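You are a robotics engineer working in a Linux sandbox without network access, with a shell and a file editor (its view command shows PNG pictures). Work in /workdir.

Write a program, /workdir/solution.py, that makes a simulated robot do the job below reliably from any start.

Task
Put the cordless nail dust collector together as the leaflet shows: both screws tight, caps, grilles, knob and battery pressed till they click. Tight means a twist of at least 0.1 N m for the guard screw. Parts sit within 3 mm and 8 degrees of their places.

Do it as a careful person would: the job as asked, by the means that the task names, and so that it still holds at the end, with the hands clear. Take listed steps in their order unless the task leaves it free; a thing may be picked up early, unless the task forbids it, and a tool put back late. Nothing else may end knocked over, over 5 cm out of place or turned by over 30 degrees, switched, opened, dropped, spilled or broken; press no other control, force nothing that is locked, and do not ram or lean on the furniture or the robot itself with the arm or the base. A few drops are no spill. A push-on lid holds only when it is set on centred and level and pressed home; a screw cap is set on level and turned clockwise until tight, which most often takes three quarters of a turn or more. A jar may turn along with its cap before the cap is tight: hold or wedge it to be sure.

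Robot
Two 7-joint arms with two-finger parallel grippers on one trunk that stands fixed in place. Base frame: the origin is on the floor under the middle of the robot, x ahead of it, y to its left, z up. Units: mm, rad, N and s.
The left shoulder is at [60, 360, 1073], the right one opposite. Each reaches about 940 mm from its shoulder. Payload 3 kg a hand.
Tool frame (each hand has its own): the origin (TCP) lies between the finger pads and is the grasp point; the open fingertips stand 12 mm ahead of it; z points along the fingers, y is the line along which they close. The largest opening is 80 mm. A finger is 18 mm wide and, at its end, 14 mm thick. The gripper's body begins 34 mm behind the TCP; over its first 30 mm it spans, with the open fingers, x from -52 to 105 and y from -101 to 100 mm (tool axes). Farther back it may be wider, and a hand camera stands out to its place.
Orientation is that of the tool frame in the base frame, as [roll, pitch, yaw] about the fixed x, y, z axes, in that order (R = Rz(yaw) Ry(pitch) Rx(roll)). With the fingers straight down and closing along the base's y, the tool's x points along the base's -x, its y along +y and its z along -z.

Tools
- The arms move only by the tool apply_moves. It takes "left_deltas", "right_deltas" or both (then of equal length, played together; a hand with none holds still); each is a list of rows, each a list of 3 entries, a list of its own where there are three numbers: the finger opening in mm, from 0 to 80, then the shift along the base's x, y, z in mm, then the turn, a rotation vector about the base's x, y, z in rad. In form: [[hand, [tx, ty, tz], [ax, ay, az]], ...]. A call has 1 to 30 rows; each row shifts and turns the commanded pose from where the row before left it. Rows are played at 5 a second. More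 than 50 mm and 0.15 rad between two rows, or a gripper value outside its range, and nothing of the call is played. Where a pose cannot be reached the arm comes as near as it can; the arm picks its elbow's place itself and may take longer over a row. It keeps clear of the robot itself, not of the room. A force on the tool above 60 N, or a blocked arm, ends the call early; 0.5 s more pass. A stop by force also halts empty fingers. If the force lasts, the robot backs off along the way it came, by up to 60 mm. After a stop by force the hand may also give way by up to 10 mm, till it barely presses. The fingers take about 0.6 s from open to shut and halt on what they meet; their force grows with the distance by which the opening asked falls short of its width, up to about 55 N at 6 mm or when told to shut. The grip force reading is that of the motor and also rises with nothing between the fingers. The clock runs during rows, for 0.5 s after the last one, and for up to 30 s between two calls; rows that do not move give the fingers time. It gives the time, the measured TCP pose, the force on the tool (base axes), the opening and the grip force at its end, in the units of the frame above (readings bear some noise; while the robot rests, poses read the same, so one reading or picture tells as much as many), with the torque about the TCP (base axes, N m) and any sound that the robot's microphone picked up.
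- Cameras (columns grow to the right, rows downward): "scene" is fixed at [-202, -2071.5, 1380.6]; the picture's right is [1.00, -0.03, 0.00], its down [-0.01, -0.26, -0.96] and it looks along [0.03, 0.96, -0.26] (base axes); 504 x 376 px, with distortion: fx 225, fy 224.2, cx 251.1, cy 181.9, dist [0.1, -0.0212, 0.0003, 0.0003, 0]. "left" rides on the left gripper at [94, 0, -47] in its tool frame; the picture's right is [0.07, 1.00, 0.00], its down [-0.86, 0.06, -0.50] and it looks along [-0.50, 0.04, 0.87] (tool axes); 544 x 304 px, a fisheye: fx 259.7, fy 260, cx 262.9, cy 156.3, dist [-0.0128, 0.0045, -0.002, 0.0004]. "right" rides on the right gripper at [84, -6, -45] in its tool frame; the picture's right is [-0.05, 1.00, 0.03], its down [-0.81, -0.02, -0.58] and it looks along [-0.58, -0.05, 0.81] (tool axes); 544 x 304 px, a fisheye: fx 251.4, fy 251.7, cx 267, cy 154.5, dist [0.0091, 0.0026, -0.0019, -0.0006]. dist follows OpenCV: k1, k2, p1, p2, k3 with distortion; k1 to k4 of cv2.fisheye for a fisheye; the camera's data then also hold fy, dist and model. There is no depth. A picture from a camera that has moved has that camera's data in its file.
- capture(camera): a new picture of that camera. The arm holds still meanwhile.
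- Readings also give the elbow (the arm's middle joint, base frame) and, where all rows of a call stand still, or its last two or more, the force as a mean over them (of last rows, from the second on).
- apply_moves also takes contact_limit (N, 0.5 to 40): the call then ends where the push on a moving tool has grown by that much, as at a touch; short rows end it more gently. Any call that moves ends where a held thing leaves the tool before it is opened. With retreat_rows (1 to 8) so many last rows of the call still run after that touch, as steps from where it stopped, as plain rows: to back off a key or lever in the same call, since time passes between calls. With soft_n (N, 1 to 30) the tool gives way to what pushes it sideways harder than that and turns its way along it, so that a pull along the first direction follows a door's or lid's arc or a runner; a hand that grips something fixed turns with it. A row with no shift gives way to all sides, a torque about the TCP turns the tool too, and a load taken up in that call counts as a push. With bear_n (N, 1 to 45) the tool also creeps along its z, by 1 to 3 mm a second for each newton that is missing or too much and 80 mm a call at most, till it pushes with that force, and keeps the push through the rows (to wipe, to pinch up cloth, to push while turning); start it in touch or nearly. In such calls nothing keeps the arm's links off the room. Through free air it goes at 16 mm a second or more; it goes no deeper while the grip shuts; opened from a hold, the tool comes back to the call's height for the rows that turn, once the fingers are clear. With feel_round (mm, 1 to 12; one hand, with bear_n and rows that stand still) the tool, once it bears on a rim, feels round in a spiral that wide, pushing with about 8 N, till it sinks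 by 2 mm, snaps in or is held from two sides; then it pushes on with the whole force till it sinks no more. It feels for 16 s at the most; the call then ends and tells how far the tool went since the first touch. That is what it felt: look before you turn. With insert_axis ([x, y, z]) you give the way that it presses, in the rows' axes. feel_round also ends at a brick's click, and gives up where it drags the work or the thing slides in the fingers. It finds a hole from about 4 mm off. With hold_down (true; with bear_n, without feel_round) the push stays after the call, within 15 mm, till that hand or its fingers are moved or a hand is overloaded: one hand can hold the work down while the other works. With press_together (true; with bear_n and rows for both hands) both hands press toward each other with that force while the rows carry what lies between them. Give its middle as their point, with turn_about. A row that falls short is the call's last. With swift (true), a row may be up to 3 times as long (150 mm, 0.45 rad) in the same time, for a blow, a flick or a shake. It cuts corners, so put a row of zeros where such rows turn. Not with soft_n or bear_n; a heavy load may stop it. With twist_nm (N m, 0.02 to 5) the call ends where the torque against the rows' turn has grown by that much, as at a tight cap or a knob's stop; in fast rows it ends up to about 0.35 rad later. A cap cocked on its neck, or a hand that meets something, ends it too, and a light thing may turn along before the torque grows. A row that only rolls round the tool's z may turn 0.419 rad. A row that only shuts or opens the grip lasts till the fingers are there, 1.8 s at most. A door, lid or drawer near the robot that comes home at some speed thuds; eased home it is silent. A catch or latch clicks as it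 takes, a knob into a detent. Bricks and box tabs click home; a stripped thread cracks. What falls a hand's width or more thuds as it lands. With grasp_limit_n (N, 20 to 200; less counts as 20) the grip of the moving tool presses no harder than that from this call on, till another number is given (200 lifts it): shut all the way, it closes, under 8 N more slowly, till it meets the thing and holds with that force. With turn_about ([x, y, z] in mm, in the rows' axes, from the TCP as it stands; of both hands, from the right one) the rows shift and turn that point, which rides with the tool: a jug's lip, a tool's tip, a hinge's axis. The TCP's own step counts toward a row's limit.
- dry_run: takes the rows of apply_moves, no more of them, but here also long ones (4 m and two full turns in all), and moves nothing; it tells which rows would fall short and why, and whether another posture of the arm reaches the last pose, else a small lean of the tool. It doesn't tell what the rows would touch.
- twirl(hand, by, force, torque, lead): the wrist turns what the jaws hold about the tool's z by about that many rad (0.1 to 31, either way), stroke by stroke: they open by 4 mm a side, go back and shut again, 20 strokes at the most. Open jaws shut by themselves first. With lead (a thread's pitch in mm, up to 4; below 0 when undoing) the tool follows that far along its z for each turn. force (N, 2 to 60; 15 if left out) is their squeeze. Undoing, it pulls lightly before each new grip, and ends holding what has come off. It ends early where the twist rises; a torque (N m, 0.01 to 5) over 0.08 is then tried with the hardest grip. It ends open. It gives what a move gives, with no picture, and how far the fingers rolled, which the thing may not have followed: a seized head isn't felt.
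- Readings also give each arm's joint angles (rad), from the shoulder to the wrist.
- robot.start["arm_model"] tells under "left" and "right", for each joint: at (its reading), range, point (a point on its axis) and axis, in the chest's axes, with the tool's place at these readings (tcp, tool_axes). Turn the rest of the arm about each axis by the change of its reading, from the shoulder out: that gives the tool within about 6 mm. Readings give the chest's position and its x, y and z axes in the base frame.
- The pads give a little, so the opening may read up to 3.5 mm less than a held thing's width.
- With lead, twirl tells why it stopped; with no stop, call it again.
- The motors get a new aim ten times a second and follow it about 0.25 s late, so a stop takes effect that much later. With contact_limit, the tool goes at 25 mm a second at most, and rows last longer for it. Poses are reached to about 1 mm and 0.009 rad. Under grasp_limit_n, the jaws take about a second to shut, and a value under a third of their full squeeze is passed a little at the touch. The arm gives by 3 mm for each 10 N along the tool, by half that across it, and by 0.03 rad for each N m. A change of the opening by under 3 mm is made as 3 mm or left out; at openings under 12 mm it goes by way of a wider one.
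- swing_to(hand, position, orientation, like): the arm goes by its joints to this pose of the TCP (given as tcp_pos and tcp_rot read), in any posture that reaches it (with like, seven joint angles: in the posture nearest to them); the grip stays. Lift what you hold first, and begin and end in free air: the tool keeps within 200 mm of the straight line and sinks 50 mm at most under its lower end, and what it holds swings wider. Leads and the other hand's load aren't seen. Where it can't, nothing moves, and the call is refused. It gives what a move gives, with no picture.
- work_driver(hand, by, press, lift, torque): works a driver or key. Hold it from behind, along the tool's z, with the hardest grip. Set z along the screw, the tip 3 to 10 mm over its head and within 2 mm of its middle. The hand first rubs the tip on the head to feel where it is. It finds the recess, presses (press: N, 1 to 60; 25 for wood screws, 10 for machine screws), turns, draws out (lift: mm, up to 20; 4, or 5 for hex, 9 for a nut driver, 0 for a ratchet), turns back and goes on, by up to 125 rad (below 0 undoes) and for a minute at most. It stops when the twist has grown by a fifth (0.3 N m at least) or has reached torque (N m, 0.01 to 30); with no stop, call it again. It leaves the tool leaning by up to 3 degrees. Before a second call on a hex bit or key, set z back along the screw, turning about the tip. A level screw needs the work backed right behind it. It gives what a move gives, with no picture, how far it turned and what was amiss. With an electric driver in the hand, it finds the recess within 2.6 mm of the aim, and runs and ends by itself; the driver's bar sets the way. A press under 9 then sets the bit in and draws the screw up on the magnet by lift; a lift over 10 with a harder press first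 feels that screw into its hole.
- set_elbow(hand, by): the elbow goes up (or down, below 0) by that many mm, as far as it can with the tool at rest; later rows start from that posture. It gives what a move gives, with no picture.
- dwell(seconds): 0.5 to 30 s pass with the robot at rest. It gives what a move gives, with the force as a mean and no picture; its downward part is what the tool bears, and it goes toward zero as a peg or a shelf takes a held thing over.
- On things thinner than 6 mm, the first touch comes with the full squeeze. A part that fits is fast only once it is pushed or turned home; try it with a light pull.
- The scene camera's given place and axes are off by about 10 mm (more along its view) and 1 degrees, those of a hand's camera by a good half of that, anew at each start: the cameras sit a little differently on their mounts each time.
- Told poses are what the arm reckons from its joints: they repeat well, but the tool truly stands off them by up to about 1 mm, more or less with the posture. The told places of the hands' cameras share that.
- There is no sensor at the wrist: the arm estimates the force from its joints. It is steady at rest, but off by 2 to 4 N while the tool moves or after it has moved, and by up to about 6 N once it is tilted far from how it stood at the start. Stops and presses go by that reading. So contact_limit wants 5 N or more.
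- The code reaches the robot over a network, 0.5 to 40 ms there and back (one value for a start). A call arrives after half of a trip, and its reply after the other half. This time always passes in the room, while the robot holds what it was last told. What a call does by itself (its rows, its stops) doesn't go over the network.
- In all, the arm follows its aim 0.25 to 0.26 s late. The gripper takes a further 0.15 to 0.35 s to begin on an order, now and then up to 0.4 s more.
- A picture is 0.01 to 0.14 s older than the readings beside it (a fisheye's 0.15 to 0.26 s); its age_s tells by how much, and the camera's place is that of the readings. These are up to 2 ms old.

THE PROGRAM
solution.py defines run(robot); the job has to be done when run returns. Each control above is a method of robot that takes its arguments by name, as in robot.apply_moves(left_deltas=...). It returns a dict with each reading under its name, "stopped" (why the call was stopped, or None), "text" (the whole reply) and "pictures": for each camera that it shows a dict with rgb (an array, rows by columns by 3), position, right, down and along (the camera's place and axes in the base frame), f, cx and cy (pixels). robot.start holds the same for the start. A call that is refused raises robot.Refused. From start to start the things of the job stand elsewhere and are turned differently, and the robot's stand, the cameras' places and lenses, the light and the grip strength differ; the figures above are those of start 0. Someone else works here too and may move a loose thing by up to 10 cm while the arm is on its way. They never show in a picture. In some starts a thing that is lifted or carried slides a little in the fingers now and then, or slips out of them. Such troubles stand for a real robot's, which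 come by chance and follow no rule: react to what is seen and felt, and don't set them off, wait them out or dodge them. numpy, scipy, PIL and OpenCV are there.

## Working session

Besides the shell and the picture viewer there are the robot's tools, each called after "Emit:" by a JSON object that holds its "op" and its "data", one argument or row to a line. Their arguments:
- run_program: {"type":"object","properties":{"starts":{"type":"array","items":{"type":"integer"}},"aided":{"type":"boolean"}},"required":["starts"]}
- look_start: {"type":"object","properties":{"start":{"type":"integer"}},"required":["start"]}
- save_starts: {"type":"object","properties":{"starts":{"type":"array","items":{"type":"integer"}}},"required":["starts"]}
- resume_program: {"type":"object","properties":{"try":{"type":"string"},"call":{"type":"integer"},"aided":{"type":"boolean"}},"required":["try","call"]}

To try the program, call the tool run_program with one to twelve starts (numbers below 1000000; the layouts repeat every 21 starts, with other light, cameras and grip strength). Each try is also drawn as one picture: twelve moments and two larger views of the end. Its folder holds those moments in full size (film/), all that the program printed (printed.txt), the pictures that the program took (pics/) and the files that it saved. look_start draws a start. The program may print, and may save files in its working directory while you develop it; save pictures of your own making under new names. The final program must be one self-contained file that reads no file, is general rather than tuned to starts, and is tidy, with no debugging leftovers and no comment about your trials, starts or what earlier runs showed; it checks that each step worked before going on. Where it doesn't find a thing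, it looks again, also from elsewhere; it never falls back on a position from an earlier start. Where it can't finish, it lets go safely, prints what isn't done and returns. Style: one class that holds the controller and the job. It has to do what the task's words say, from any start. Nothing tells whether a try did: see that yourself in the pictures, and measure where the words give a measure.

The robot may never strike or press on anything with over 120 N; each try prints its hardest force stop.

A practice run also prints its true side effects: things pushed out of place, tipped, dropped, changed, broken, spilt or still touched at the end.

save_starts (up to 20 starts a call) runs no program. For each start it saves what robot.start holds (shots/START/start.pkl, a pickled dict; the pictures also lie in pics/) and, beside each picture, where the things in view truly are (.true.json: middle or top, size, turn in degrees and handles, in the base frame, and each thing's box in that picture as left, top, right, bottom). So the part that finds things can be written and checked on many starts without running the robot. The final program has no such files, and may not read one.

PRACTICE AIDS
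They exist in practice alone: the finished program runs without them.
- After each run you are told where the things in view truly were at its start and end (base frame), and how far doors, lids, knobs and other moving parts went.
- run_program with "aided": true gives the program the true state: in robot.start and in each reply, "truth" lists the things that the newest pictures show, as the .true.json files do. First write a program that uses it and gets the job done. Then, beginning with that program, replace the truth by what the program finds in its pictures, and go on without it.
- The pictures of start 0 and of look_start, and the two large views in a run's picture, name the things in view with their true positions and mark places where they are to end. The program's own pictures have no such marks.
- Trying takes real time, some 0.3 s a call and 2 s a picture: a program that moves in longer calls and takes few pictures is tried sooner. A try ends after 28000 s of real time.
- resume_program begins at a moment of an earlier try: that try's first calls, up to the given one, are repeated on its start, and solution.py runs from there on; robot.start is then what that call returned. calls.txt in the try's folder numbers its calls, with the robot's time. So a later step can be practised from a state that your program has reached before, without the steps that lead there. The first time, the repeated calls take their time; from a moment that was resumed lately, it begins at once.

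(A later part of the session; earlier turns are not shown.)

```bash
cd /workdir && cat src/c_finding.py src/d_planning.py
```

```text
# ---------------------------------------------------------------- the parts
# Heights are measured from the housing's top. A part's own frame stands at its foot, turned as when assembled.

BOARD, TABLE = -42., -54.
UPRIGHT, ON_SIDE, UPSIDE_DOWN = (turn(Y, a) for a in (0, 90, 180))


def kind_of_part(name, seats, entry, breadth, tint=None, attitudes=(UPRIGHT,), turned=False, clicks=False):
    """entry: how far above its seat the part begins to fit. tint: its hue and saturation. turned: it is round."""
    form = SHAPES[name]
    return Record(name=name, form=form, seats=[shift(*seat) for seat in seats], entry=entry, breadth=breadth, tint=tint,
                  attitudes=attitudes, turned=turned, clicks=clicks, small=form.radius < 20, height=form.hull[:, 2].max(),
                  spins=np.array([turn(Z, a) for a in range(0, 360, 10 if turned else 180)]))


ANY_WAY_UP = (UPRIGHT, ON_SIDE, UPSIDE_DOWN)
FAN = kind_of_part('fan', [(5, -41, -30), (5, 41, -30)], 24, 60, (-150, .45), turned=True)
CAP = kind_of_part('cap', [(5, -41, -11.5), (5, 41, -11.5)], 5.5, 17, (-2, .8), ANY_WAY_UP, turned=True, clicks=True)
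GUARD = kind_of_part('guard', [(5, 0, 0)], 7, 86)
SCREW = kind_of_part('screw', [(5, 94, 0), (5, -94, 0)], 4, 11, None, [turn(Y, 74)], turned=True)
FILTER = kind_of_part('filter', [(5, 41, 4), (5, -41, 4)], 6, 50, (41, .22))
GRILLE = kind_of_part('grille', [(5, 41, 17), (5, -41, 17)], 7, 50, clicks=True)
BATTERY = kind_of_part('battery', [(69, -40, -24)], 24, 40, (135, .25), (UPRIGHT, ON_SIDE), clicks=True)
KNOB = kind_of_part('knob', [(69, 70, 1.7)], 9.5, 26, None, ANY_WAY_UP, turned=True, clicks=True)
REST = kind_of_part('rest', [(-66, 0, -11)], 11, 34, (-15, .25), [turn(Y, a) for a in (0, 37, -37, 90, -90)])
DRIVER = kind_of_part('driver', [], 0, 26, (28, .6), [ON_SIDE], turned=True)


# ---------------------------------------------------------------- finding the parts

PLAN_CELL = 1.5
PLAN = lattice(spread(270, PLAN_CELL) + 40, spread(600, PLAN_CELL), [BOARD + 4]).reshape(361, 801, 3)


def find_housing(view, level):
    """The housing in a picture from high above."""
    poses = [shift(x, y, level) @ turn(Z, yaw) for x in (690, 770) for y in spread(200, 80) + view.camera[1, 3]
             for yaw in spread(14, 2)]
    poses = sweep([view], SHAPES['housing'], poses, lattice(spread(40, 3), spread(40, 3), [0]), 4)
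    return best_fit([view], SHAPES['housing'], poses, (20, 20, 20, .5, .5, 5), reaches=(6, 4, 2.5, 1.5))


def find_leaflet(views, housing):
    """The leaflet's pose. It leans back behind the board."""
    screens = [(SHAPES['housing'], housing)]
    poses = [housing @ shift(200, y, -50) @ turn(Z, yaw) @ turn(Y, -55) for y in spread(140, 70) for yaw in spread(16, 2)]
    poses = sweep(views, SHAPES['leaflet'], poses, lattice(spread(36, 2), spread(36, 3), [0]), 6, screens)
    return best_fit(views, SHAPES['leaflet'], poses, (10, 10, 1, .1, 1, 3), screens=screens).pose


def levelled(pose):
    return shift(*pose[:3, 3]) @ turn(Z, np.degrees(np.arctan2(pose[1, 0], pose[0, 0])))


def colours(view, board, things):
    """The view's colours as logarithms, measured against the board's grey."""
    if not hasattr(view, 'colour'):
        points = carry(board, lattice(spread(150, 8), spread(430, 8), [BOARD]))
        pixels, colour = project(view, points), np.log(blur(view.image, .7) + 8)
        bare = in_sight(view, points) & (sample(cover(view, things, 2), pixels) == 0)
        view.colour = colour - np.median(sample(colour, pixels)[bare] if bare.sum() > 20 else colour.reshape(-1, 3), 0)
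    return view.colour


def likeness(kind, colour):
    """From 0 to 1: how much the colours are that of the kind of part."""
    chroma = colour @ np.exp(2j * np.pi * np.arange(3) / 3).astype(np.complex64)
    if kind.tint is None:
        return np.clip(2 - np.abs(chroma) / .15, 0, 1) * (np.clip(-colour.mean(-1), 0, 1) if kind is GUARD else 1)
    chroma = chroma * np.exp(-1j * np.radians(kind.tint[0])) / kind.tint[1]
    return np.clip(chroma.real - 1.3 * np.abs(chroma.imag), 0, 1) * np.clip(3.2 - chroma.real, 0, 1)


def cue(kind, colour, free):
    """A map that peaks where a part of the kind may lie, from colours laid out on the board's plane."""
    size, light, match = kind.breadth / PLAN_CELL, colour.mean(-1), likeness(kind, colour) * free
    if kind.tint or kind is GUARD:
        return blur(match, .3 * size) - cv2.blur(match, (int(2.5 * size),) * 2)
    across, down = np.gradient(light)
    grain = (across + 1j * down) ** 2 * match
    if kind is KNOB:
        grain /= np.abs(grain) + 4e-4
        offsets = lattice(spread(13, 1), spread(13, 1)).reshape(27, 27, 2) @ (1, 1j)
        ring = np.exp(2j * np.angle(offsets) - (np.abs(offsets) - size / 2) ** 2 / 2) / (8 * size)
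        roundness = cv2.filter2D(grain.real, -1, ring.real) + cv2.filter2D(grain.imag, -1, ring.imag)
        return blur(cv2.dilate(np.maximum(roundness, 0) ** 2, disc(2)), 1.5) * match
    striped = np.hypot(blur(grain.real, .3 * size), blur(grain.imag, .3 * size))
    if kind is GRILLE:
        return 4 * np.sqrt(striped)
    speckled = np.sqrt(np.maximum(blur(np.abs(grain), .3 * size) - 1.1 * striped, 0))
    return 6 * np.sqrt(speckled * blur(cv2.morphologyEx(light, cv2.MORPH_TOPHAT, disc(4)) * free, .3 * size))


def likely_spots(kind, views, board, things, front, count):
    """The most promising places for a part of the kind, apart from the things known and behind the table's front."""
    total, weights = np.zeros((2,) + PLAN.shape[:2])
    points = carry(board, PLAN)
    things = [(form, pose) for form, pose in things if kind.small or form is not SHAPES['blocks']]
    for view in views:
        pixels, ray = project(view, points), view.camera[:3, 3] - points
        free = in_picture(view, pixels) & (sample(cover(view, [*things, *view.screens], 2), pixels) == 0)
        weight = (ray[..., 2] * 9e4 / length(ray) ** 3) ** 2 * blur(free, .15 * min(kind.breadth, 30)) ** 6
        total += weight * cue(kind, sample(colours(view, board, things), pixels), free)
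        weights += weight
    merit = total / (weights + .05) * (PLAN[..., 0] > front)
    spots, least = [], max(.08, .25 * merit.max())
    while len(spots) < count and merit.max() > least:
        peak, cut = np.unravel_index(merit.argmax(), merit.shape), .45 * merit.max()
        around = length(points - points[peak]) < 1.6 * kind.form.radius
        labels = cv2.connectedComponents((around & (merit > cut)).astype(np.uint8))[1]
        blob = labels == labels[peak]
        spots.append(np.average(points[blob], 0, merit[blob] - cut * (kind.form.radius < 60)))
        merit[blob | (length(points - spots[-1]) < min(1.2 * kind.form.radius + 4, 2 * kind.breadth))] = 0
    return spots


def best_views(views, point, count, things=()):
    seeing = [v for v in views if in_sight(v, point + lattice(*[spread(6, 6)] * 3), things).mean() > .3]
    return sorted(seeing, key=lambda v: length(v.camera[:3, 3] - point))[:count]


def nearby(things, point, distance):
    return [(form, pose) for form, pose in things if length(carry(pose, form.hull) - point).min() < distance]


def purity(kind, views, pose):
    """From 0 to 1: how well the colours inside the part's outline suit its kind."""
    values = np.concatenate([likeness(kind, v.colour[cover(v, [(kind.form, pose)]) > 0]) for v in views])
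    return values.sum() / (len(values) + 5)


def resting(form, pose, spot, level):
    """The pose moved so that the shape's middle is over the spot and its lowest point at the level."""
    return shift(*(spot - carry(pose, form.middle))[:2], level - carry(pose, form.hull)[:, 2].min()) @ pose


def grounds(kind, board, spot):
    """The levels and slopes on which a part may rest at the spot: the board, the table, or the step between."""
    local = carry(inverse(board), spot) + 5 * X
    beyond = np.abs(local[:2]) - (165, 440)
    edge = np.cross(Z, board[:3, beyond.argmax()]) * np.sign(local[beyond.argmax()])
    options = [(BOARD, 0, beyond.max() < 20), (TABLE, 0, beyond.max() > -5),
               (TABLE, 17, not kind.small and -15 < beyond.max() < kind.form.radius)]
    return [(board[2, 3] + level, turn(edge, slope)) for level, slope, possible in options if possible]


def play_of(kind):
    """How far a resting part's pose may stand off a first guess."""
    return (4, 4, .7, .5, .5, 10) if kind.small else (4, 4, 3, 5, 5, 6)


def examine(kind, views, board, things, spot):
    """The best fit of a part of the kind at the spot, over all the ways in which it can lie."""
    form, views = kind.form, best_views(views, spot + 12 * Z * (not kind.small), 5, things)
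    for view in views:
        colours(view, board, things)
    things, fits = nearby(things, spot, form.radius + 60), []
    if form.shiny:
        metal = [thing for thing in things if thing[0] is DRIVER.form]
        views = [altered(v, glint=v.glint * (cover(v, metal, 11) + cover(v, things, 2) == 0)) for v in views]
    span = spread(9 if kind.small else 20, .6 + .018 * form.radius)
    for attitude, (level, slope) in itertools.product(kind.attitudes if views else [], grounds(kind, board, spot)):
        yaws = np.arange(0, 360 if kind.turned else 180, min(15, 300 / form.radius))
        poses = [resting(form, slope @ turn(Z, yaw) @ attitude, spot, level)
                 for yaw in ([0] if kind.turned and abs(attitude[2, 2]) > .99 else yaws)]
        if form.radius > 60:
            poses = sorted(poses, key=lambda pose: -purity(kind, views[:2], pose))[:16]
        poses = sweep(views[:3], form, poses, lattice(span, span, [0]), 2, things)
        fits.append(best_fit(views, form, poses, play_of(kind), screens=things))
    fits = [fit for fit in fits if purity(kind, views[:3], fit.pose) > (.12 if kind is DRIVER else .3)]
    return max(fits, key=lambda fit: fit.evidence, default=Record(pose=shift(*spot), share=0, evidence=-np.inf))


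def settled(kind, pose, board):
    """The pose set exactly on the board or the table, if it nearly rests there."""
    ups = np.array([(attitude @ spin)[2, :3] for attitude in kind.attitudes for spin in kind.spins]) @ pose[:3, :3].T
    up = ups[ups[:, 2].argmax()]
    upright = turn(unit(np.cross(up, Z)), angle_between(up, Z)) @ pose
    for level in (BOARD, TABLE):
        exact = resting(kind.form, upright, carry(pose, kind.form.middle), board[2, 3] + level)
        if length(carry(exact, kind.form.hull) - carry(pose, kind.form.hull)).max() < 3.5 + kind.form.radius / 80:
            return exact
    return pose


def label_up(views, pose, things):
    """The battery's pose, turned end for end if its lettering is not at the top."""
    lettering = 0
    for view, face in itertools.product(views, BOTH):
        ends = [carry(pose, lattice([10 * face], spread(22, .5), 23 + end * np.arange(9, 19, .5))) for end in BOTH]
        ray = view.camera[:3, 3] - pose[:3, 3]
        facing = face * unit(ray) @ pose[:3, 0]
        if facing > .3 and all(in_sight(view, end[::37], things).all() for end in ends):
            top, bottom = (sample(view.image, project(view, end))[:, 0].std() for end in ends)
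            lettering += facing * (top - bottom)
    return pose if lettering >= 0 else pose @ shift(0, 0, 46) @ turn(X, 180)


# ---------------------------------------------------------------- where a hand can go

SIDE = {'left': 1, 'right': -1}
DOWN = turn(Y, 180)
REACH, FINGERTIP = 12, 12.5
SPARE = 8
CAMERA = np.array([88, 0, -45])
MAP_CORNER, MAP_SIZE = np.array([200, -900]), np.array([1100, 1700])


def sheet(x_from, x_to, half_y, z, step=10):
    return lattice(np.linspace(x_from, x_to, int((x_to - x_from) / step) + 2),
                   np.linspace(-half_y, half_y, int(2 * half_y / step) + 2), [z])


BODY = np.vstack([sheet(-19, 19, 104, -33.5), lattice((-30, 30), spread(100, 14), [-100]),
                  sheet(-52, -24, 17, -44), sheet(-53, -52, 17, -77), sheet(76, 103, 22, -42), sheet(110, 111, 22, -62),
                  lattice((-34, 34), (-88, -60, 60, 88), [-125]),
                  [turn(Z, a)[:3, 0] * 47 - Z * z for a in range(0, 360, 30) for z in (104, 135, 170, 220, 280)]])
FINGER = np.vstack([lattice(spread(9, 3), np.linspace(0, 14.5 + SPARE / 2, 7), [FINGERTIP])]
                   + [lattice(spread(9.5, 4.75), (0, back / 2, back), [z])
                      for z, back in ((5, 20), (-3, 22), (-12, 26), (-24, 30))])


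def finger_points(widths):
    """Points of both fingers, over their way from a little open to shut on the widths."""
    one = FINGER + np.multiply.outer(widths, Y / 2)[..., None, :]
    return np.concatenate([one, one * (1, -1, 1)], -2)


def carry_each(poses, points):
    return points @ poses[:, :3, :3].transpose(0, 2, 1) + poses[:, None, :3, 3]


def make_terrain(things, table):
    """The height of the things over each square mm of the table, as it is and widened by several margins."""
    heights = np.full(MAP_SIZE, table, np.float32)
    for form, pose in things:
        back = inverse(pose)
        rise = SLABS @ back[:3, 2] + 1e-9
        for solid in form.solids:
            cells = np.clip(carry(pose, solid.hull)[:, :2] - MAP_CORNER, 0, MAP_SIZE - 2).astype(int)
            window = tuple(slice(a, b + 2) for a, b in zip(cells.min(0), cells.max(0)))
            start = ((np.moveaxis(np.mgrid[window], 0, -1) + MAP_CORNER) @ back[:3, :2].T + back[:3, 3]) @ SLABS.T
            near, far = (solid.low - .5 - start) / rise, (solid.high + .5 - start) / rise
            bottom, top = np.minimum(near, far).max(-1), np.maximum(near, far).min(-1)
            heights[window] = np.maximum(heights[window], np.where(bottom < top, top, 0))
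    return {margin: cv2.dilate(heights, disc(margin)) for margin in (0, 2, 4, 6, 9, 15)}


def headroom(terrain, margin, points):
    """How far the points are above whatever stands within the margin of them."""
    cells = np.clip(points[..., :2] - MAP_CORNER + .5, 0, MAP_SIZE - 1).astype(int)
    return points[..., 2] - terrain[margin][cells[..., 0], cells[..., 1]]


def strain(terrain, shoulder, tools):
    """How awkward the arm's easiest posture is at each pose of the tool; infinite where it has none."""
    roll = np.arange(-195, 106, 7.5)
    sine, cosine = np.sin(np.radians(roll))[:, None], np.cos(np.radians(roll))[:, None]
    x, y, z, place = (tools[:, None, :3, column] for column in range(4))
    outward = -cosine * x - np.sign(shoulder[1]) * sine * y
    wrist = place - 207 * z - 88 * outward
    span, line = length(wrist - shoulder), unit(wrist - shoulder)
    crook = np.arccos(np.clip((392.8 ** 2 + span ** 2 - 326.6 ** 2) / (2 * 392.8 * span), -1, 1)) + .2116
    ahead, aside = dot(line, z), dot(line, outward)
    opening = np.cos(crook) / np.hypot(ahead, aside)
    room = headroom(terrain, 15, wrist[..., None, :] + lattice((-25, 25), (-25, 25), [0])).min(-1)
    costs = []
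    for branch in BOTH:
        bend = np.arctan2(aside, ahead) + branch * np.arccos(np.minimum(opening, 1))
        forearm = np.cos(bend)[..., None] * z + np.sin(bend)[..., None] * outward
< truncated lines 273-297 >
... -.24) & (np.abs(tools[:, 2, 1]) < .5) & (lowest > floors - .4))
    for batch in np.array_split(candidates, len(candidates) // 1000 + 1):
        cost = crowding(terrain, tools[batch], widths[batch]) + 1.5 * (1 + tools[batch, 2, 2]) + 2 * np.abs(tools[batch, 2, 1])
        batch, cost = batch[np.isfinite(cost)], cost[np.isfinite(cost)]
        for arm, shoulder in enumerate(shoulders):
            costs[arm, batch] = cost + strain(terrain, shoulder, tools[batch])
    return costs


def lean_and_yaw(tool):
    """Splits the tool's turn into a lean from straight down and a yaw."""
    lean = unit(np.cross(-Z, tool[:3, 2])) * angle_between(-Z, tool[:3, 2])
    return lean, rotation_of(twist(np.r_[0, 0, 0, -lean]) @ tool @ DOWN)[2]


def route(shoulder, start, goal):
    """Poses from start to goal, along which the wrist turns the way that its range allows."""
    ends = []
    for tool in (start, goal):
        lean, yaw = lean_and_yaw(tool)
        away = tool[:3, 3] - shoulder
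        middle = np.degrees(np.arctan2(away[1], away[0])) - 45 * np.sign(shoulder[1])
        ends.append(np.r_[tool[:3, 3], lean, (yaw - middle + 180) % 360 - 180 + middle])
    count = int(max(length((ends[1] - ends[0])[:3]) / 42, length((ends[1] - ends[0])[3:]) / 7)) + 1
    return np.array([twist(values) @ turn(Z, values[6]) @ DOWN for values in np.linspace(*ends, 4 * count + 1)])


def flight(terrain, shoulder, start, goal, points, floor):
    """Poses that take the points, which ride on the tool, up, over the floor and all things, and down to the goal."""
    tools = route(shoulder, start, goal)
    bow = np.sin(np.linspace(0, np.pi, len(tools)))[:, None] * unit(shoulder[:2] - tools[:, :2, 3])
    for inward in (0, 25, 50, 90, -50, 0):
        way = tools.copy()
        way[:, :2, 3] += inward * bow
        swept = carry_each(way, points)
        room = np.minimum(headroom(terrain, 15, swept) - 14, swept[..., 2] - floor).min(1)
        apart = np.abs(np.subtract.outer(*[np.arange(len(way))] * 2))
        way[:, 2, 3] = np.maximum(way[:, 2, 3], (way[:, 2, 3] - room - 9 * np.maximum(apart - 6, 0)).max(1))
        if np.isfinite(strain(terrain, shoulder, way[4:-1:4])).all():
            break
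    return [way[0]] * int(way[0, 2, 3] > start[2, 3]) + [*way[::4], way[-1], goal]


def steps(start, goal, stride=48., swing=8.4):
    """Evenly spaced poses after start up to goal."""
    change = np.r_[goal[:3, 3] - start[:3, 3], rotation_of(goal @ inverse(start))]
    count = int(max(length(change[:3]) / stride, length(change[3:]) / swing)) + 1
    return [shift(*start[:3, 3]) @ twist(change * k / count) @ shift(*-start[:3, 3]) @ start for k in range(1, count + 1)]


def within_reach(terrain, shoulder, tool):
    """The tool's pose, drawn toward the shoulder until the arm gets there with ease."""
    inward = unit((shoulder - tool[:3, 3]) * (1, 1, 0))
    tools = np.array([shift(*inward * distance) @ tool for distance in range(0, 250, 10)])
    return tools[(strain(terrain, shoulder, tools) + np.arange(len(tools))).argmin()]


def cheapest(costs, choices):
    arm, best = np.unravel_index(costs.argmin(), costs.shape)
    return Record(cost=costs.min(), arm=arm, choice=choices[best])


def viewpoints(terrain, shoulders, target, radius, floor, ridge):
    """An arm, and two poses of its tool side by side from which its camera has a clear, close look at the target.

    Where the direction of a ridge is given, they stand well to either side of it.
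    """
    options = lattice((0, 15, 30), range(0, 360, 20), (0, 15), (.42, .75), np.array([95, 110, 130, 160]) + .8 * radius)
    tools = np.array([shift(*target) @ turn(Y, -lean) @ turn(Z, yaw) @ turn(Y, pitch) @ DOWN
                      @ shift(*distance * (slant * X - Z) - CAMERA) for lean, yaw, pitch, slant, distance in options])
    pairs = [tools @ shift(0, (27 + .3 * radius + 50 * length(ridge)) * side, 0) for side in BOTH]
    sight = carry_each(tools, CAMERA[None])[:, 0] - target
    costs = np.tile(.035 * length(sight) + (angle_between(sight, Z) / 25) ** 2 + 6 * (tools[:, :3, 1] @ ridge) ** 2,
                    (len(shoulders), 1))
    for poses in pairs:
        swept = carry_each(poses, np.vstack([BODY, finger_points(80)]))
        rays = target + (carry_each(poses, CAMERA[None]) - target) * np.linspace(.3, 1, 12)[:, None]
        clear = (headroom(terrain, 15, swept).min(1) > 14) & (swept[..., 2].min(1) > floor)
        costs += np.where(clear, 0, np.inf) + sum(2 * (headroom(terrain, m, rays).min(1) < 0) for m in (0, 9, 15))
        costs += [strain(terrain, shoulder, poses) / 3 for shoulder in shoulders]
    return cheapest(costs, np.stack(pairs, 1))


def pressing(terrain, shoulders, point, aims):
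    """An arm, and a pose of its tool that sets the shut fingertips on the point."""
    options = lattice((0, 8, 16, 26), range(0, 360, 15))
    tools = np.array([shift(*point) @ turn(Z, yaw) @ turn(Y, side * lean) @ shift(-8.5 * side * (lean > 0), 0, REACH) @ DOWN
                      for side in BOTH for lean, yaw in options])
    effort = [length(tools[:, :3, 3] - aim[:3, 3]) / 300 + angle_between(tools[:, :3, 0], aim[:3, 0]) / 120 for aim in aims]
    return cheapest(appraise(terrain, shoulders, tools, np.zeros(len(tools))) + effort + np.tile(options[:, 0], 2) / 8, tools)


def pushing(terrain, shoulder, board, block, way):
    """A pose of the tool that sets the shut fingers beside a block of the board, to push it that way along x."""
    low, high = block.hull.min(0), block.hull.max(0)
    options = lattice((5, 8, 11), spread((high - low)[1] / 2 - 6, 6), range(0, 360, 90))
    sideways = options[:, 2] % 180 > 0
    tools = np.array([board @ shift((low if way > 0 else high)[0] - way * (gap + 9.5 + 11 * thick), (low + high)[1] / 2 + y,
                                    BOARD + FINGERTIP + 2.5) @ turn(Z, yaw) @ DOWN for (gap, y, yaw), thick in zip(options, sideways)])
    return cheapest(appraise(terrain, [shoulder], tools, np.zeros(len(tools))) + np.abs(options) @ (.1, .02, 0) + sideways, tools)


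def onlooking(terrain, shoulder, target, busy):
    """Two poses from which a hand watches the target from different sides while the other hand is busy above it."""
    tools = np.array([shift(*target) @ turn(Z, yaw) @ shift(-100, 0, 110) @ turn(Y, -38) @ DOWN for yaw in range(0, 360, 10)])
    points = np.vstack([BODY, finger_points(80)[::5]])
    gaps = np.array([cdist(swept, carry(busy, points)).min() for swept in carry_each(tools, points)])
    costs = appraise(terrain, [shoulder], tools, np.full(len(tools), 80))[0] + np.where(gaps > 45, 100 / gaps, np.inf)
    costs += angle_between(tools[:, :2, 2], (target - shoulder)[:2] - 400 * np.sign(shoulder[1]) * Y[:2]) ** 2 / 2000
    pairs = np.array([(first, (first + apart) % 36) for first in range(36) for apart in (7, 5, 3)])
    return cheapest((costs[pairs].sum(1) + np.tile((0, 1, 5), 36))[None], tools[pairs])


# ---------------------------------------------------------------- how to hold and move a part

def grip(tool, width, cost, seats=True):
    """A way to hold a part, with the camera on either side. seats: it is exact enough to seat the part."""
    return [Record(tool=tool @ DOWN @ turn(Z, a), width=width, cost=cost, seats=seats) for a in (0, 180)]


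def leaning_grips(width, floor, leans, frame=np.eye(4), cost=0.):
    """Grips across the part's axis, leaning toward x, with the fingers' low corner at the floor."""
    corners = np.interp(leans, (0, 15, 30, 45, 70), (9, 7, 5, 4.5, -1))
    return [g for lean, corner in zip(leans, corners) for g in
            grip(frame @ shift(corner, 0, floor) @ turn(Y, lean) @ shift(-9, 0, FINGERTIP), width, cost + min(lean, 30) / 25)]


def tumbling_grips(width, height, floor):
    leans = (0, 10, 20, 32, 44, 56, 68)
    return (leaning_grips(width, floor, leans) + leaning_grips(width, floor, leans, shift(0, 0, height) @ UPSIDE_DOWN)
            + grip(shift(FINGERTIP - 6, 0, height / 2) @ ON_SIDE, width, 1.5))


GRIPS = {
    'fan': leaning_grips(18, 9, (0, 10, 20, 32)),
    'cap': tumbling_grips(17, 10, 1.3),
    'guard': leaning_grips(8, 11, (0, 10, 20, 32, 42)),
    'screw': leaning_grips(11, 11.2, [0]) + grip(shift(-4.6, 0, 8.8) @ turn(Y, 74) @ shift(-9, 0, FINGERTIP), 11, 1) + [
        g for yaw in range(0, 360, 30) for lean in (0, 15, 30) for g in
        grip(turn(Y, -74) @ shift(10, 0, -2) @ turn(Z, yaw) @ shift(9 - lean / 6, 0, 0) @ turn(Y, lean)
             @ shift(-9, 0, FINGERTIP), 11 + 5 * abs(np.sin(np.radians(yaw))),
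             2 + lean / 15 + 3 * abs(np.sin(np.radians(yaw))), False)],
    'filter': leaning_grips(70, 9.5, (0, 10, 20, 32, 42), turn(Z, 90)) + leaning_grips(50, 6, (0, 10, 20, 32, 42)),
    'grille': leaning_grips(56, 4.5, (0, 10, 20, 32, 42)) + leaning_grips(76, 3, (0, 10, 20, 32, 42), turn(Z, 90), 4),
    'battery': leaning_grips(60, 30, (0, 10, 20, 32, 45, 58, 70, 76)) + grip(shift(7, 0, 23) @ ON_SIDE, 60, 0, False)
    + grip(shift(7, 0, 23) @ ON_SIDE @ turn(Z, 90), 46, 0, False) + leaning_grips(20, 30, (0, 15, 30), turn(Z, 90)),
    'knob': tumbling_grips(26, 16, 4),
    'rest': [g for roll in (0, 12, 24, 37, 90) for y in (0, 20, -20) for lean in (0, 15, -15) for g in
             grip(shift(0, y, 22) @ turn(Y, roll) @ turn(X, lean) @ shift(0, 0, 5) @ turn(Z, 90),
                  22 * np.cos(np.radians(roll)) + 10 * np.sin(np.radians(roll)) + 12,
                  (abs(y) + abs(lean)) / 15, roll < 15)],
    'driver': [g for lean in (50, 56, 62) for z in (166, 172) for g in
               grip(shift(0, 0, z) @ turn(Y, -lean) @ shift(0, 0, 3), 33, (lean - 50) / 8)[:1]],
}
TOPPLING = {'cap': (0, 10, -10, 20, -20), 'knob': (0, 10, -10, 20, -20), 'battery': (0, 7, -7), 'rest': (0, 20, -20)}
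RELAY_COST = 4


def free_spots(terrain, board, count=12):
    """The middles of the widest bare patches of the board, except behind the housing."""
    points = carry(board, lattice(np.arange(-174, 166, 2), spread(444, 2), [BOARD])).reshape(170, -1, 3)
    room = cv2.distanceTransform((np.abs(headroom(terrain, 0, points)) < 2.5).astype(np.uint8), cv2.DIST_L2, 5) * 2
    room[130:, 130:-130] = 0
    spots = []
    while len(spots) < count and room.max() > 24:
        spots.append(points[np.unravel_index(room.argmax(), room.shape)])
        room[length(points - spots[-1]) < 85] = 0
    return spots


def stop(pose, landings=None, cost=0., seat=False):
    """A pose that a part can rest in, and the poses from which it settles there when let go."""
    return Record(pose=pose, landings=landings or [pose], cost=cost, seat=seat)


def relays(kind, terrain, board):
    """The stops on the bare board where the part can be set down and taken anew."""
    stops, level = [], board[2, 3] + BOARD
    rim_points = kind.form.hull[::len(kind.form.hull) // 150 + 1]
    for spot, attitude in itertools.product(free_spots(terrain, board, 18), kind.attitudes[:1 if kind is SCREW else 3]):
        for yaw in range(0, 360 if kind.turned or attitude is ON_SIDE else 180, 30 if kind.form.radius < 60 else 15):
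            pose = resting(kind.form, board @ turn(Z, yaw) @ attitude, spot, level)
            footprint = carry(pose, rim_points) * (1, 1, 0) + level * Z
            if headroom(terrain, 9, footprint).min() > -2.5 and headroom(terrain, 0, footprint).max() < 2.5:
                tilts = TOPPLING.get(kind.name, [0])[:1 if kind is REST and attitude[2, 2] > .99 else None]
                stops.append(stop(pose, [resting(kind.form, pose @ turn(Y, a), spot, level) for a in tilts],
                                  RELAY_COST + (headroom(terrain, 15, footprint).min() < -2.5)))
    return stops


def holds(kind, terrain, shoulders, groups, spins):
    """For each group of a part's poses, each arm and each grip: the least cost, and the pose that has it."""
    grips = GRIPS[kind.name]
    poses = np.array([pose @ spin for group in groups for pose in group for spin in spins])
    floors = np.repeat([carry(pose, kind.form.hull)[:, 2].min() for group in groups for pose in group], len(spins) * len(grips))
    tilts = np.repeat([angle_between(pose[:3, 2], group[0][:3, 2]) for group in groups for pose in group], len(spins))
    tools = (poses[:, None] @ np.array([g.tool for g in grips])).reshape(-1, 4, 4)
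    costs = appraise(terrain, shoulders, tools, np.tile([g.width for g in grips], len(poses)), floors)
    costs = costs.reshape(len(shoulders), len(poses), -1) + tilts[:, None] / 12
    ends = np.cumsum([0] + [len(group) * len(spins) for group in groups])
    return (np.array([costs[:, a:b].min(1) for a, b in zip(ends, ends[1:])]),
            np.array([poses[a + costs[:, a:b].argmin(1)] for a, b in zip(ends, ends[1:])]))


def next_hop(kind, terrain, shoulders, start, goal, stops, doubts, aside=False):
    """The first pick and place on the cheapest way from start to goal, by way of any of the stops.

    doubts adds a cost for each arm and grip at the start. With aside, the hop must end on a stop.
    """
    grips, places = GRIPS[kind.name], [goal] + sorted(stops, key=lambda s: not s.seat)
    costs, poses = {}, {}
    for action, groups in (('take', [[s.pose] for s in places]), ('put', [s.landings for s in places])):
        seats = sum(s.seat for s in places)
        found = [holds(kind, terrain, shoulders, some, spins) for some, spins in
                 ((groups[:seats], kind.spins), (groups[seats:], kind.spins[::len(kind.spins) // 2])) if some]
        costs[action], poses[action] = (np.concatenate(column) for column in zip(*found))
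    costs['put'] += [[[s.cost + (g.cost if g.seats or not s.seat else np.inf) for g in grips]] for s in places]
    remaining = np.r_[0, np.full(len(stops), 50. if aside else np.inf)]
    for _ in range(3):
        onward = (costs['put'] + remaining[:, None, None]).min(0)
        remaining = np.minimum(remaining, (costs['take'] + onward).min((1, 2)))
    remaining[0] = np.inf if aside else 0
    first, spun = holds(kind, terrain, shoulders, [[start]], kind.spins)
    total = first + doubts + costs['put'] + remaining[:, None, None]
    place, arm, way = np.unravel_index(total.argmin(), total.shape)
    return Record(cost=total.min(), arm=arm, way=way, grip=grips[way], start=spun[0, arm, way],
                  end=poses['put'][place, arm, way], stop=places[place])


def driver_stroke(terrain, shoulder, head, held, bearing):
    """The poses of the screwdriver, its tip on a screw's head, along a good quarter of a clockwise turn.

    The fingers point about bearing degrees inward of the arm's own direction, which keeps the wrist bent.
    """
    poses = head @ DRIVER.spins[::-1]
    tools = poses @ inverse(held)
    best = carry(turn(Z, -bearing * np.sign(shoulder[1])), head[:3, 3] - shoulder)
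    costs = appraise(terrain, [shoulder], tools, np.full(36, 33))[0] + (angle_between(tools[:, :2, 2], best[:2]) / 60) ** 2
    strokes = (np.arange(36)[:, None] + np.arange(11)) % 36
    return cheapest(costs[strokes].mean(1)[None], poses[strokes])
```

```bash
cd /workdir && sed -n 68,102p src/d_planning.py; sed -n 1,330p src/e_job.py
```

```text
    ahead, aside = dot(line, z), dot(line, outward)
    opening = np.cos(crook) / np.hypot(ahead, aside)
    room = headroom(terrain, 15, wrist[..., None, :] + lattice((-25, 25), (-25, 25), [0])).min(-1)
    costs = []
    for branch in BOTH:
        bend = np.arctan2(aside, ahead) + branch * np.arccos(np.minimum(opening, 1))
        forearm = np.cos(bend)[..., None] * z + np.sin(bend)[..., None] * outward
        elbow = line * np.cos(crook)[..., None] - forearm
        swivel = angle_between(elbow, Z - line * line[..., 2:])
        winding = angle_between(np.cross(z, outward), np.cross(line, elbow))
        cost = ((swivel / 70) ** 2 + (winding / 150) ** 2 + ((roll + 45) / 170) ** 4
                + (np.maximum(span - 665, 0) / 28) ** 2 + 4 * np.maximum(.3 - bend, 0))
        possible = (opening < 1) & (span < 711) & (swivel < 75) & (winding < 145) & (bend > -.3) & (room > 65)
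        costs.append(np.where(possible, cost, np.inf).min(1))
    return np.minimum(*costs)


def crowding(terrain, tools, widths):
    """How close the hand comes to things at each pose of the tool; infinite where it would touch."""
    body, tips = carry_each(tools, BODY), carry_each(tools, finger_points(widths))
    cost = np.zeros(len(tools))
    for penalty, beside_tips, beside_body, below_body in ((np.inf, 2, 6, 1.5), (2.5, 4, 9, 3.5), (.6, 6, 15, 10)):
        cost[headroom(terrain, beside_body, body).min(1) < below_body] += penalty
        cost[headroom(terrain, beside_tips, tips).min(1) < -3] += penalty
    return cost


def appraise(terrain, shoulders, tools, widths, floors=0):
    """For each arm, the cost of each pose of the tool. The fingertips must stay above the floors."""
    costs = np.full((len(shoulders), len(tools)), np.inf)
    lowest = tools[:, 2, 3] - dot(np.abs(tools[:, 2, :3]), np.stack(np.broadcast_arrays(9, widths / 2 + 14, FINGERTIP), -1))
    candidates = np.flatnonzero((tools[:, 2, 2] < -.24) & (np.abs(tools[:, 2, 1]) < .5) & (lowest > floors - .4))
    for batch in np.array_split(candidates, len(candidates) // 1000 + 1):
        cost = crowding(terrain, tools[batch], widths[batch]) + 1.5 * (1 + tools[batch, 2, 2]) + 2 * np.abs(tools[batch, 2, 1])
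        batch, cost = batch[np.isfinite(cost)], cost[np.isfinite(cost)]


# ---------------------------------------------------------------- the controller and the job

PARTS = (FAN, CAP, GUARD, SCREW, FILTER, GRILLE, BATTERY, KNOB, REST)
SEARCH_ORDER = (DRIVER, REST, FAN, BATTERY, FILTER, GUARD, GRILLE, CAP, KNOB, SCREW)
SURVEY = ((-96, 360, 155, 0, 14), (-96, 110, 135, 0, 15), (0, 53, 130, 90, 12), (81, 110, 130, 170, 19), (67, 360, 145, 165, 24))
SURE, LIKELY = .52, .4
ATTEMPTS = 4
THREAD, PITCH, ROLL_STEP = 7, 1, 23.5
TIGHT = .42


def middle_of(part):
    return carry(part.pose, part.kind.form.middle)


class Setback(Exception):
    """A step did not go as planned."""


class Assembler:
    """Drives the two arms, keeps track of where everything is, and builds the dust collector."""

    def __init__(self, robot):
        self.robot, self.reading, self.sounds = robot, robot.start, []
        self.hands = [Record(name=name, side=side, offset=np.zeros(3), correction=np.eye(4), opening=80., load=None,
                             shoulder=robot.start['chest position'] + np.array([60., 360 * side, 0]),
                             parking=shift(500, 470 * side, 1080) @ DOWN) for name, side in SIDE.items()]
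        for hand in self.hands:
            hand.aim = self.tool(hand)
            hand.mount = inverse(hand.aim) @ told_pose(robot.start['pictures'][hand.name])
            hand.posture = self.read(hand, 'joint angles')
        self.shoulders = [hand.shoulder for hand in self.hands]
        self.housing = self.board = self.leaflet = None
        self.parts, self.done, self.map = [], [], Record(key=None)
        self.drawn, self.doubts, self.places = 0, {}, {}

    # ------------------------------------------------------------ moving

    def read(self, hand, name):
        return np.array(self.reading[f'{hand.name}_{name}'], float)

    def tool(self, hand):
        pose = shift(*self.read(hand, 'tcp_pos') + hand.offset)
        pose[:3, :3] = Rotation.from_euler('xyz', self.read(hand, 'tcp_rot')).as_matrix()
        return pose

    def rows(self, hand, poses):
        """The rows that lead through the poses. The robot takes them in tenths of a mm."""
        rows = []
        for pose in poses:
            step, swing = (pose - hand.aim)[:3, 3].round(1), np.radians(rotation_of(pose @ inverse(hand.aim))).round(4)
            rows.append([float(hand.opening), step.tolist(), swing.tolist()])
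            hand.aim = twist(np.r_[hand.aim[:3, 3] + step, np.degrees(swing)]) @ shift(*-hand.aim[:3, 3]) @ hand.aim
        return rows

    def play(self, *tracks, **options):
        """Plays the rows of one hand or of both. Tells whether they were played to the end."""
        for first in range(0, len(tracks[0][1]), 30):
            self.reading = self.robot.apply_moves(
                **{f'{hand.name}_deltas': rows[first:first + 30] for hand, rows in tracks}, **options)
            text, stopped = self.reading['text'], self.reading['stopped']
            self.sounds += re.findall('snap|click|pop|crack', ' '.join(re.findall('heard:.*', text)))
            if stopped or 'out of reach' in text or 'bear_n' in options:
                for hand, _ in tracks:
                    hand.aim = self.tool(hand)
                if 'left the tool' in text:
                    raise Setback('it slipped out of the fingers')
                return False
        return True

    def move(self, hand, *goals, stride=48.):
        """Goes through free air by way of the goals and comes to rest. Tells whether the tool got there."""
        rows = [row for goal in (*goals, goals[-1]) for row in self.rows(hand, steps(hand.aim, goal, stride))]
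        self.play((hand, rows))
        error = inverse(goals[-1]) @ self.tool(hand)
        hand.aim = hand.aim @ twist(.35 * untwist(inverse(hand.aim) @ self.tool(hand)))
        hand.unloaded = self.read(hand, 'ft_force')
        return length(error[:3, 3]) < 5 and length(rotation_of(error)) < 2.5

    def lower(self, hand, distance, stride=5., limit=8, up=Z):
        """Goes straight down until the tool meets something. Tells how much of the distance is left."""
        goal = shift(*-distance * up) @ hand.aim
        if not self.play((hand, self.rows(hand, steps(hand.aim, goal, stride))), contact_limit=limit):
            hand.aim = shift(*up * (up @ (hand.aim - goal)[:3, 3])) @ goal
        return up @ (self.tool(hand) - goal)[:3, 3]

    def lift(self, hand, distance, up=Z):
        self.play((hand, self.rows(hand, steps(hand.aim, shift(*distance * up) @ hand.aim, 12))))

    def press(self, hand, force, deepest, ease=True):
        """Pushes down until the force is reached, something clicks or the tool is at the deepest height.

        The arm stretches outward under the load, so the push is aimed a little toward its shoulder.
        Tells the lowest height that the tool reached.
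        """
        inward = unit((hand.shoulder - hand.aim[:3, 3]) * (1, 1, 0))
        begun, heard, push = hand.aim, len(self.sounds), np.zeros(3)
        while push[2] < force - 2 and len(self.sounds) == heard and self.tool(hand)[2, 3] > deepest and (begun - hand.aim)[2, 3] < 70:
            step = np.clip((force - push[2]) / 3, 1, 4) * (.19 * inward - Z) + np.clip(push * (.12, .12, 0), -1, 1)
            if not self.play((hand, self.rows(hand, [shift(*step) @ hand.aim]))):
                break
            push = self.read(hand, 'ft_force') - hand.unloaded
        reached = self.tool(hand)[2, 3]
        if ease:
            self.play((hand, self.rows(hand, steps(hand.aim, shift(0, 0, reached - begun[2, 3]) @ begun, 10))))
        return reached

    def set_fingers(self, hand, opening, **options):
        hand.opening = min(opening, 80)
        self.play((hand, self.rows(hand, [hand.aim] * 2)), **options)

    def fly(self, hand, goal):
        points = [BODY, finger_points(self.read(hand, 'width')), finger_points(hand.opening)]
        if hand.load:
            points.append(carry(hand.load.held, hand.load.kind.form.hull[::3]))
        return self.move(hand, *flight(self.terrain(), hand.shoulder, hand.aim, goal, np.vstack(points), self.ceiling()))

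    def unwind(self, hand):
        """Brings the arm to its parking place in its first posture."""
        self.move(hand, shift(0, 0, max(self.ceiling() + 170 - hand.aim[2, 3], 0)) @ hand.aim)
        self.reading = self.robot.swing_to(
            hand=hand.name, position=hand.parking[:3, 3].tolist(), orientation=[np.pi, 0, np.pi], like=hand.posture.tolist())
        hand.aim = self.tool(hand)

    def park(self, hand):
        if length((hand.aim - hand.parking)[:3, 3]) > 10:
            if not self.fly(hand, hand.parking) or np.abs(self.read(hand, 'joint angles') - hand.posture).max() > 1.5:
                self.unwind(hand)

    def travel(self, hand, goal, alone=True):
        """Takes the hand over all things to the goal, with the other hand out of the way."""
        if alone:
            self.park(self.other(hand))
        if not self.fly(hand, goal):
            self.unwind(hand)
            if not self.fly(hand, goal):
                raise Setback('the arm does not get there')

    @staticmethod
    def feasible(plan):
        if not np.isfinite(plan.cost):
            raise Setback('no hand can get at it')
        return plan

    def other(self, hand):
        return self.hands[hand is self.hands[0]]

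    # ------------------------------------------------------------ what stands where

    def assembly(self):
        """The shape of the housing with the parts that are on it."""
        return joined([(SHAPES['housing'], np.zeros(3))] + [(p.kind.form, p.seat[:3, 3]) for p in self.parts if p.fitted])

    def loose(self, *without):
        away = [id(part) for part in (*without, *(hand.load for hand in self.hands))]
        return [part for part in self.parts if not part.fitted and id(part) not in away]

    def things(self, *without):
        fixed = [(self.assembly(), self.housing), (SHAPES['blocks'], self.board), (SHAPES['leaflet'], self.leaflet)]
        return [(form, pose) for form, pose in fixed if pose is not None] + [(p.kind.form, p.pose) for p in self.loose(*without)]

    def terrain(self, *without):
        things = self.things(*without) + [(SHAPES['board'], self.board)] if self.board is not None else []
        key = [(form.hull.sum(), pose.round(1).tolist()) for form, pose in things]
        if key != self.map.key:
            self.map = Record(key=key, terrain=make_terrain(things, self.board[2, 3] + TABLE if things else 0))
        return self.map.terrain

    def ceiling(self):
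        """A height that no loose part reaches."""
        return self.shoulders[0][2] - 150 if self.board is None else self.board[2, 3] + 8

    # ------------------------------------------------------------ looking

    def look(self, hand):
        picture = self.robot.capture(camera=hand.name)['pictures'][hand.name]
        return make_view(picture, hand, self.read(hand, 'width'))

    def look_from(self, hand, tool, alone=True):
        hand.opening = 80
        self.travel(hand, tool, alone)
        return self.look(hand)

    def overview(self):
        """Finds the housing roughly."""
        for hand, y in ((self.hands[1], -130), (self.hands[0], 60), (self.hands[1], -300), (self.hands[0], 250)):
            view = self.look_from(hand, shift(560, y, hand.shoulder[2] - 15) @ DOWN)
            fit = find_housing(view, hand.shoulder[2] - 300)
            note('overview', fit.share, fit.pose[:3, 3])  #D
            if fit.share > .4:
                self.housing = self.board = levelled(fit.pose)
                self.leaflet = find_leaflet([view], self.housing)
                return
        raise Setback('the housing is not to be seen')

    def look_around(self, hand):
        """Pictures of the hand's half of the board from the front, the side and the back."""
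        tools = [self.board @ shift(x, y * hand.side, z) @ turn(Z, -yaw * hand.side) @ turn(Y, pitch) @ DOWN
                 for x, y, z, yaw, pitch in SURVEY]
        return [self.look_from(hand, within_reach(self.terrain(), hand.shoulder, tool)) for tool in tools]

    def touch(self, point, hands, leeway=5):
        """Sets the shut fingertips of one of the hands down on the point. Tells that hand, and the height that it feels."""
        plan = pressing(self.terrain(), [h.shoulder for h in hands], point, [h.aim for h in hands])
        hand = hands[self.feasible(plan).arm]
        hand.opening = 0
        self.travel(hand, shift(0, 0, leeway + 15) @ plan.choice)
        if self.lower(hand, leeway + 12) < 2:
            self.lower(hand, 9, stride=1.2, limit=6)
        return hand, point[2] + (self.tool(hand) - plan.choice)[2, 3]

    def survey(self):
        """Measures the housing with each hand, sets both to the same frame, and finds all other things."""
        self.overview()
        views = []
        for hand in self.hands[::-1]:
            own = [self.look_from(hand, self.board @ shift(-170, 150 * hand.side, 250) @ DOWN)] + self.look_around(hand)
            self.housing = calibrate(own, self.housing)[0]
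            note('calibrated', hand.name, housing=self.housing)  #D
            level = self.touch(carry(self.housing, (-62, 90 * hand.side, 0)), [hand])[1]
            felt = abs(level - self.housing[2, 3]) < 4
            self.housing, hand.correction = calibrate(own, self.housing, level if felt else None)
            note('felt', hand.name, housing=self.housing)  #D
            if views:
                hand.offset = (self.board - self.housing)[:3, 3]
                hand.aim = shift(*hand.offset) @ hand.aim
            self.housing = self.board = shift(*hand.offset) @ self.housing
            views += [altered(view, camera=shift(*hand.offset) @ view.camera) for view in own]
        self.leaflet = find_leaflet([view for view in views if view.camera[0, 2] > .2], self.housing)
        note('leaflet', (inverse(self.housing) @ self.leaflet)[:3, 3])  #D
        return views

    def find_housing_again(self, views, height=.4):
        """Follows the housing, which stands loose on the board. Tells its pose as these views show it."""
        for span, enough in ((5, .5), (36, .36)):
            fit = follow(views, self.assembly(), self.housing, (span, span, 0), Z, spread(span / 3, 1), (3, 3, height, .05, .05, 1))
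            note('housing', span, fit.share, untwist(inverse(self.housing) @ fit.pose), housing=fit.pose)  #D
            if fit.share > enough:
                self.housing = shift(0, 0, (self.board - fit.pose)[2, 3]) @ levelled(fit.pose)
                return levelled(fit.pose)
        raise Setback('the housing is not where it was')

    def look_again(self):
        """Looks over the whole board and finds everything anew."""
        views = [view for hand in sorted(self.hands, key=lambda hand: hand.aim[2, 3]) for view in self.look_around(hand)]
        self.find_housing_again(views[1:4] + views[6:9])
        poses = sweep(views, SHAPES['blocks'], [self.board @ turn(Z, a) for a in spread(2, .5)], lattice(spread(20, 1), spread(8, 1), [0]), 2)
        self.board = levelled(best_fit(views, SHAPES['board'], poses, (3, 3, .001, .001, .001, 1), screens=self.things()[:1]).pose)
        note('board', board=self.board)  #D
        self.take_stock(views)

    def inspect(self, kind, spot, part=None):
        """The best fit of a part of the kind at the spot, seen from near."""
        ridge = part.pose[:3, 1] if part and kind is REST else np.zeros(3)
        plan = self.feasible(viewpoints(self.terrain(), self.shoulders, spot, kind.form.radius, self.ceiling(), ridge))
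        views = [self.look_from(self.hands[plan.arm], tool) for tool in plan.choice]
        fit = examine(kind, views, self.board, self.things(part), spot)
        if kind is BATTERY:
            fit.pose = label_up(views, fit.pose, self.things(part))
        note('inspect', fit.share, **{kind.name: fit.pose})  #D
        return fit

    def find(self, kind, views, former):
        """The pose of a part of the kind that is not yet known, or None. former: where such parts lay before."""
        things, front = self.things(), min(self.drawn - 215, -172)
        spots = [spot for spot in former if all(length(spot - middle_of(part)) > 10 for part in self.loose())]
        spots += likely_spots(kind, views, self.board, things, front, 6 if kind.small else 2)
        if not kind.form.shiny:
            fits = sorted(((examine(kind, views, self.board, things, spot), spot) for spot in spots), key=lambda f: -f[0].evidence)
            note('find', kind, *[f.share for f, _ in fits], *[versus(kind.name, f.pose, sum((v.truth for v in views), [])) for f, _ in fits[:1]])  #D
            if fits and fits[0][0].share > SURE:
                return fits[0][0].pose
            spots = [spot for _, spot in fits[:3]]
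        best = Record(pose=None, share=LIKELY)
        for spot in spots:
            if best.share < SURE:
                with suppress(Setback):
                    best = max(best, self.inspect(kind, spot), key=lambda fit: fit.share)
        return best.pose

    def take_stock(self, views):
        former, self.parts = self.loose(), [part for part in self.parts if part.fitted]
        for kind in SEARCH_ORDER:
            for _ in range(max(len(kind.seats), 1) - sum(part.kind is kind for part in self.parts)):
                pose = self.find(kind, views, [middle_of(part) for part in former if part.kind is kind])
                if pose is None:
                    break
                self.parts.append(Record(kind=kind, pose=settled(kind, pose, self.board), fitted=None, tight=False))

    def locate(self, part):
        fit = self.inspect(part.kind, middle_of(part), part)
        if fit.share < LIKELY:
            raise Setback('it is no longer there')
        part.pose = settled(part.kind, fit.pose, self.board)

    def see_load(self, hand, views):
        """Measures how the part sits between the fingers."""
        part, form = hand.load, hand.load.kind.form
        views = [altered(v, camera=inverse(v.tool) @ v.camera, screens=[(v.screens[0][0], np.eye(4))]) for v in views]
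        fit = refine(views, form, part.held, (2, .5, .5, 1, 3, 1))
        if fit.extent > 20 and fit.share < .6:
            poses = sweep(views, form, [turn(Y, a) @ part.held for a in spread(24, 4)], lattice(spread(10, .6), [0], spread(10, .6)), 3)
            slid = best_fit(views, form, poses, (2, .5, 2, 1, 3, 1))
            note('  slid?', fit.share, slid.share, untwist(slid.pose @ inverse(part.held)))  #D
            fit = slid if slid.share > max(fit.share + .15, LIKELY) and slid.evidence > fit.evidence else fit
        note('held', fit.share, int(fit.extent), carry(fit.pose, form.middle) - carry(part.held, form.middle), rotation_of(fit.pose @ inverse(part.held)), **{part.kind.name: self.tool(hand) @ fit.pose})  #D
        if fit.share > .25:
            part.held = fit.pose

    # ------------------------------------------------------------ picking and placing

    def pick(self, part, hand, grip, pose):
        """Takes the part, which lies at the pose, with the grip."""
        tool, form = pose @ grip.tool, part.kind.form
        up = unit(Z - tool[:3, 1] * tool[2, 1])
        hand.opening = min(grip.width + SPARE, 80)
        self.travel(hand, shift(*32 * up) @ tool)
        there = refine([self.look(hand)], form, pose, (2, 2, .5, .5, .5, 2), screens=nearby(self.things(part), pose[:3, 3], 150))
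        note('pick', part, hand, tool, there.share, int(there.extent), (there.pose - pose)[:3, 3], **{part.kind.name: pose})  #D
        if there.extent > 25 and there.share < .2:
            raise Setback('it is no longer there')
        if self.lower(hand, 32, up=up) > 3.5:
            self.lift(hand, 25, up)
            raise Setback('the fingers met something')
        self.set_fingers(hand, 0, grasp_limit_n=200)
        if abs(self.read(hand, 'width') + 1 - grip.width) > (3 if grip.seats else 6):
            self.let_go(hand)
            raise Setback('the grip missed')
```

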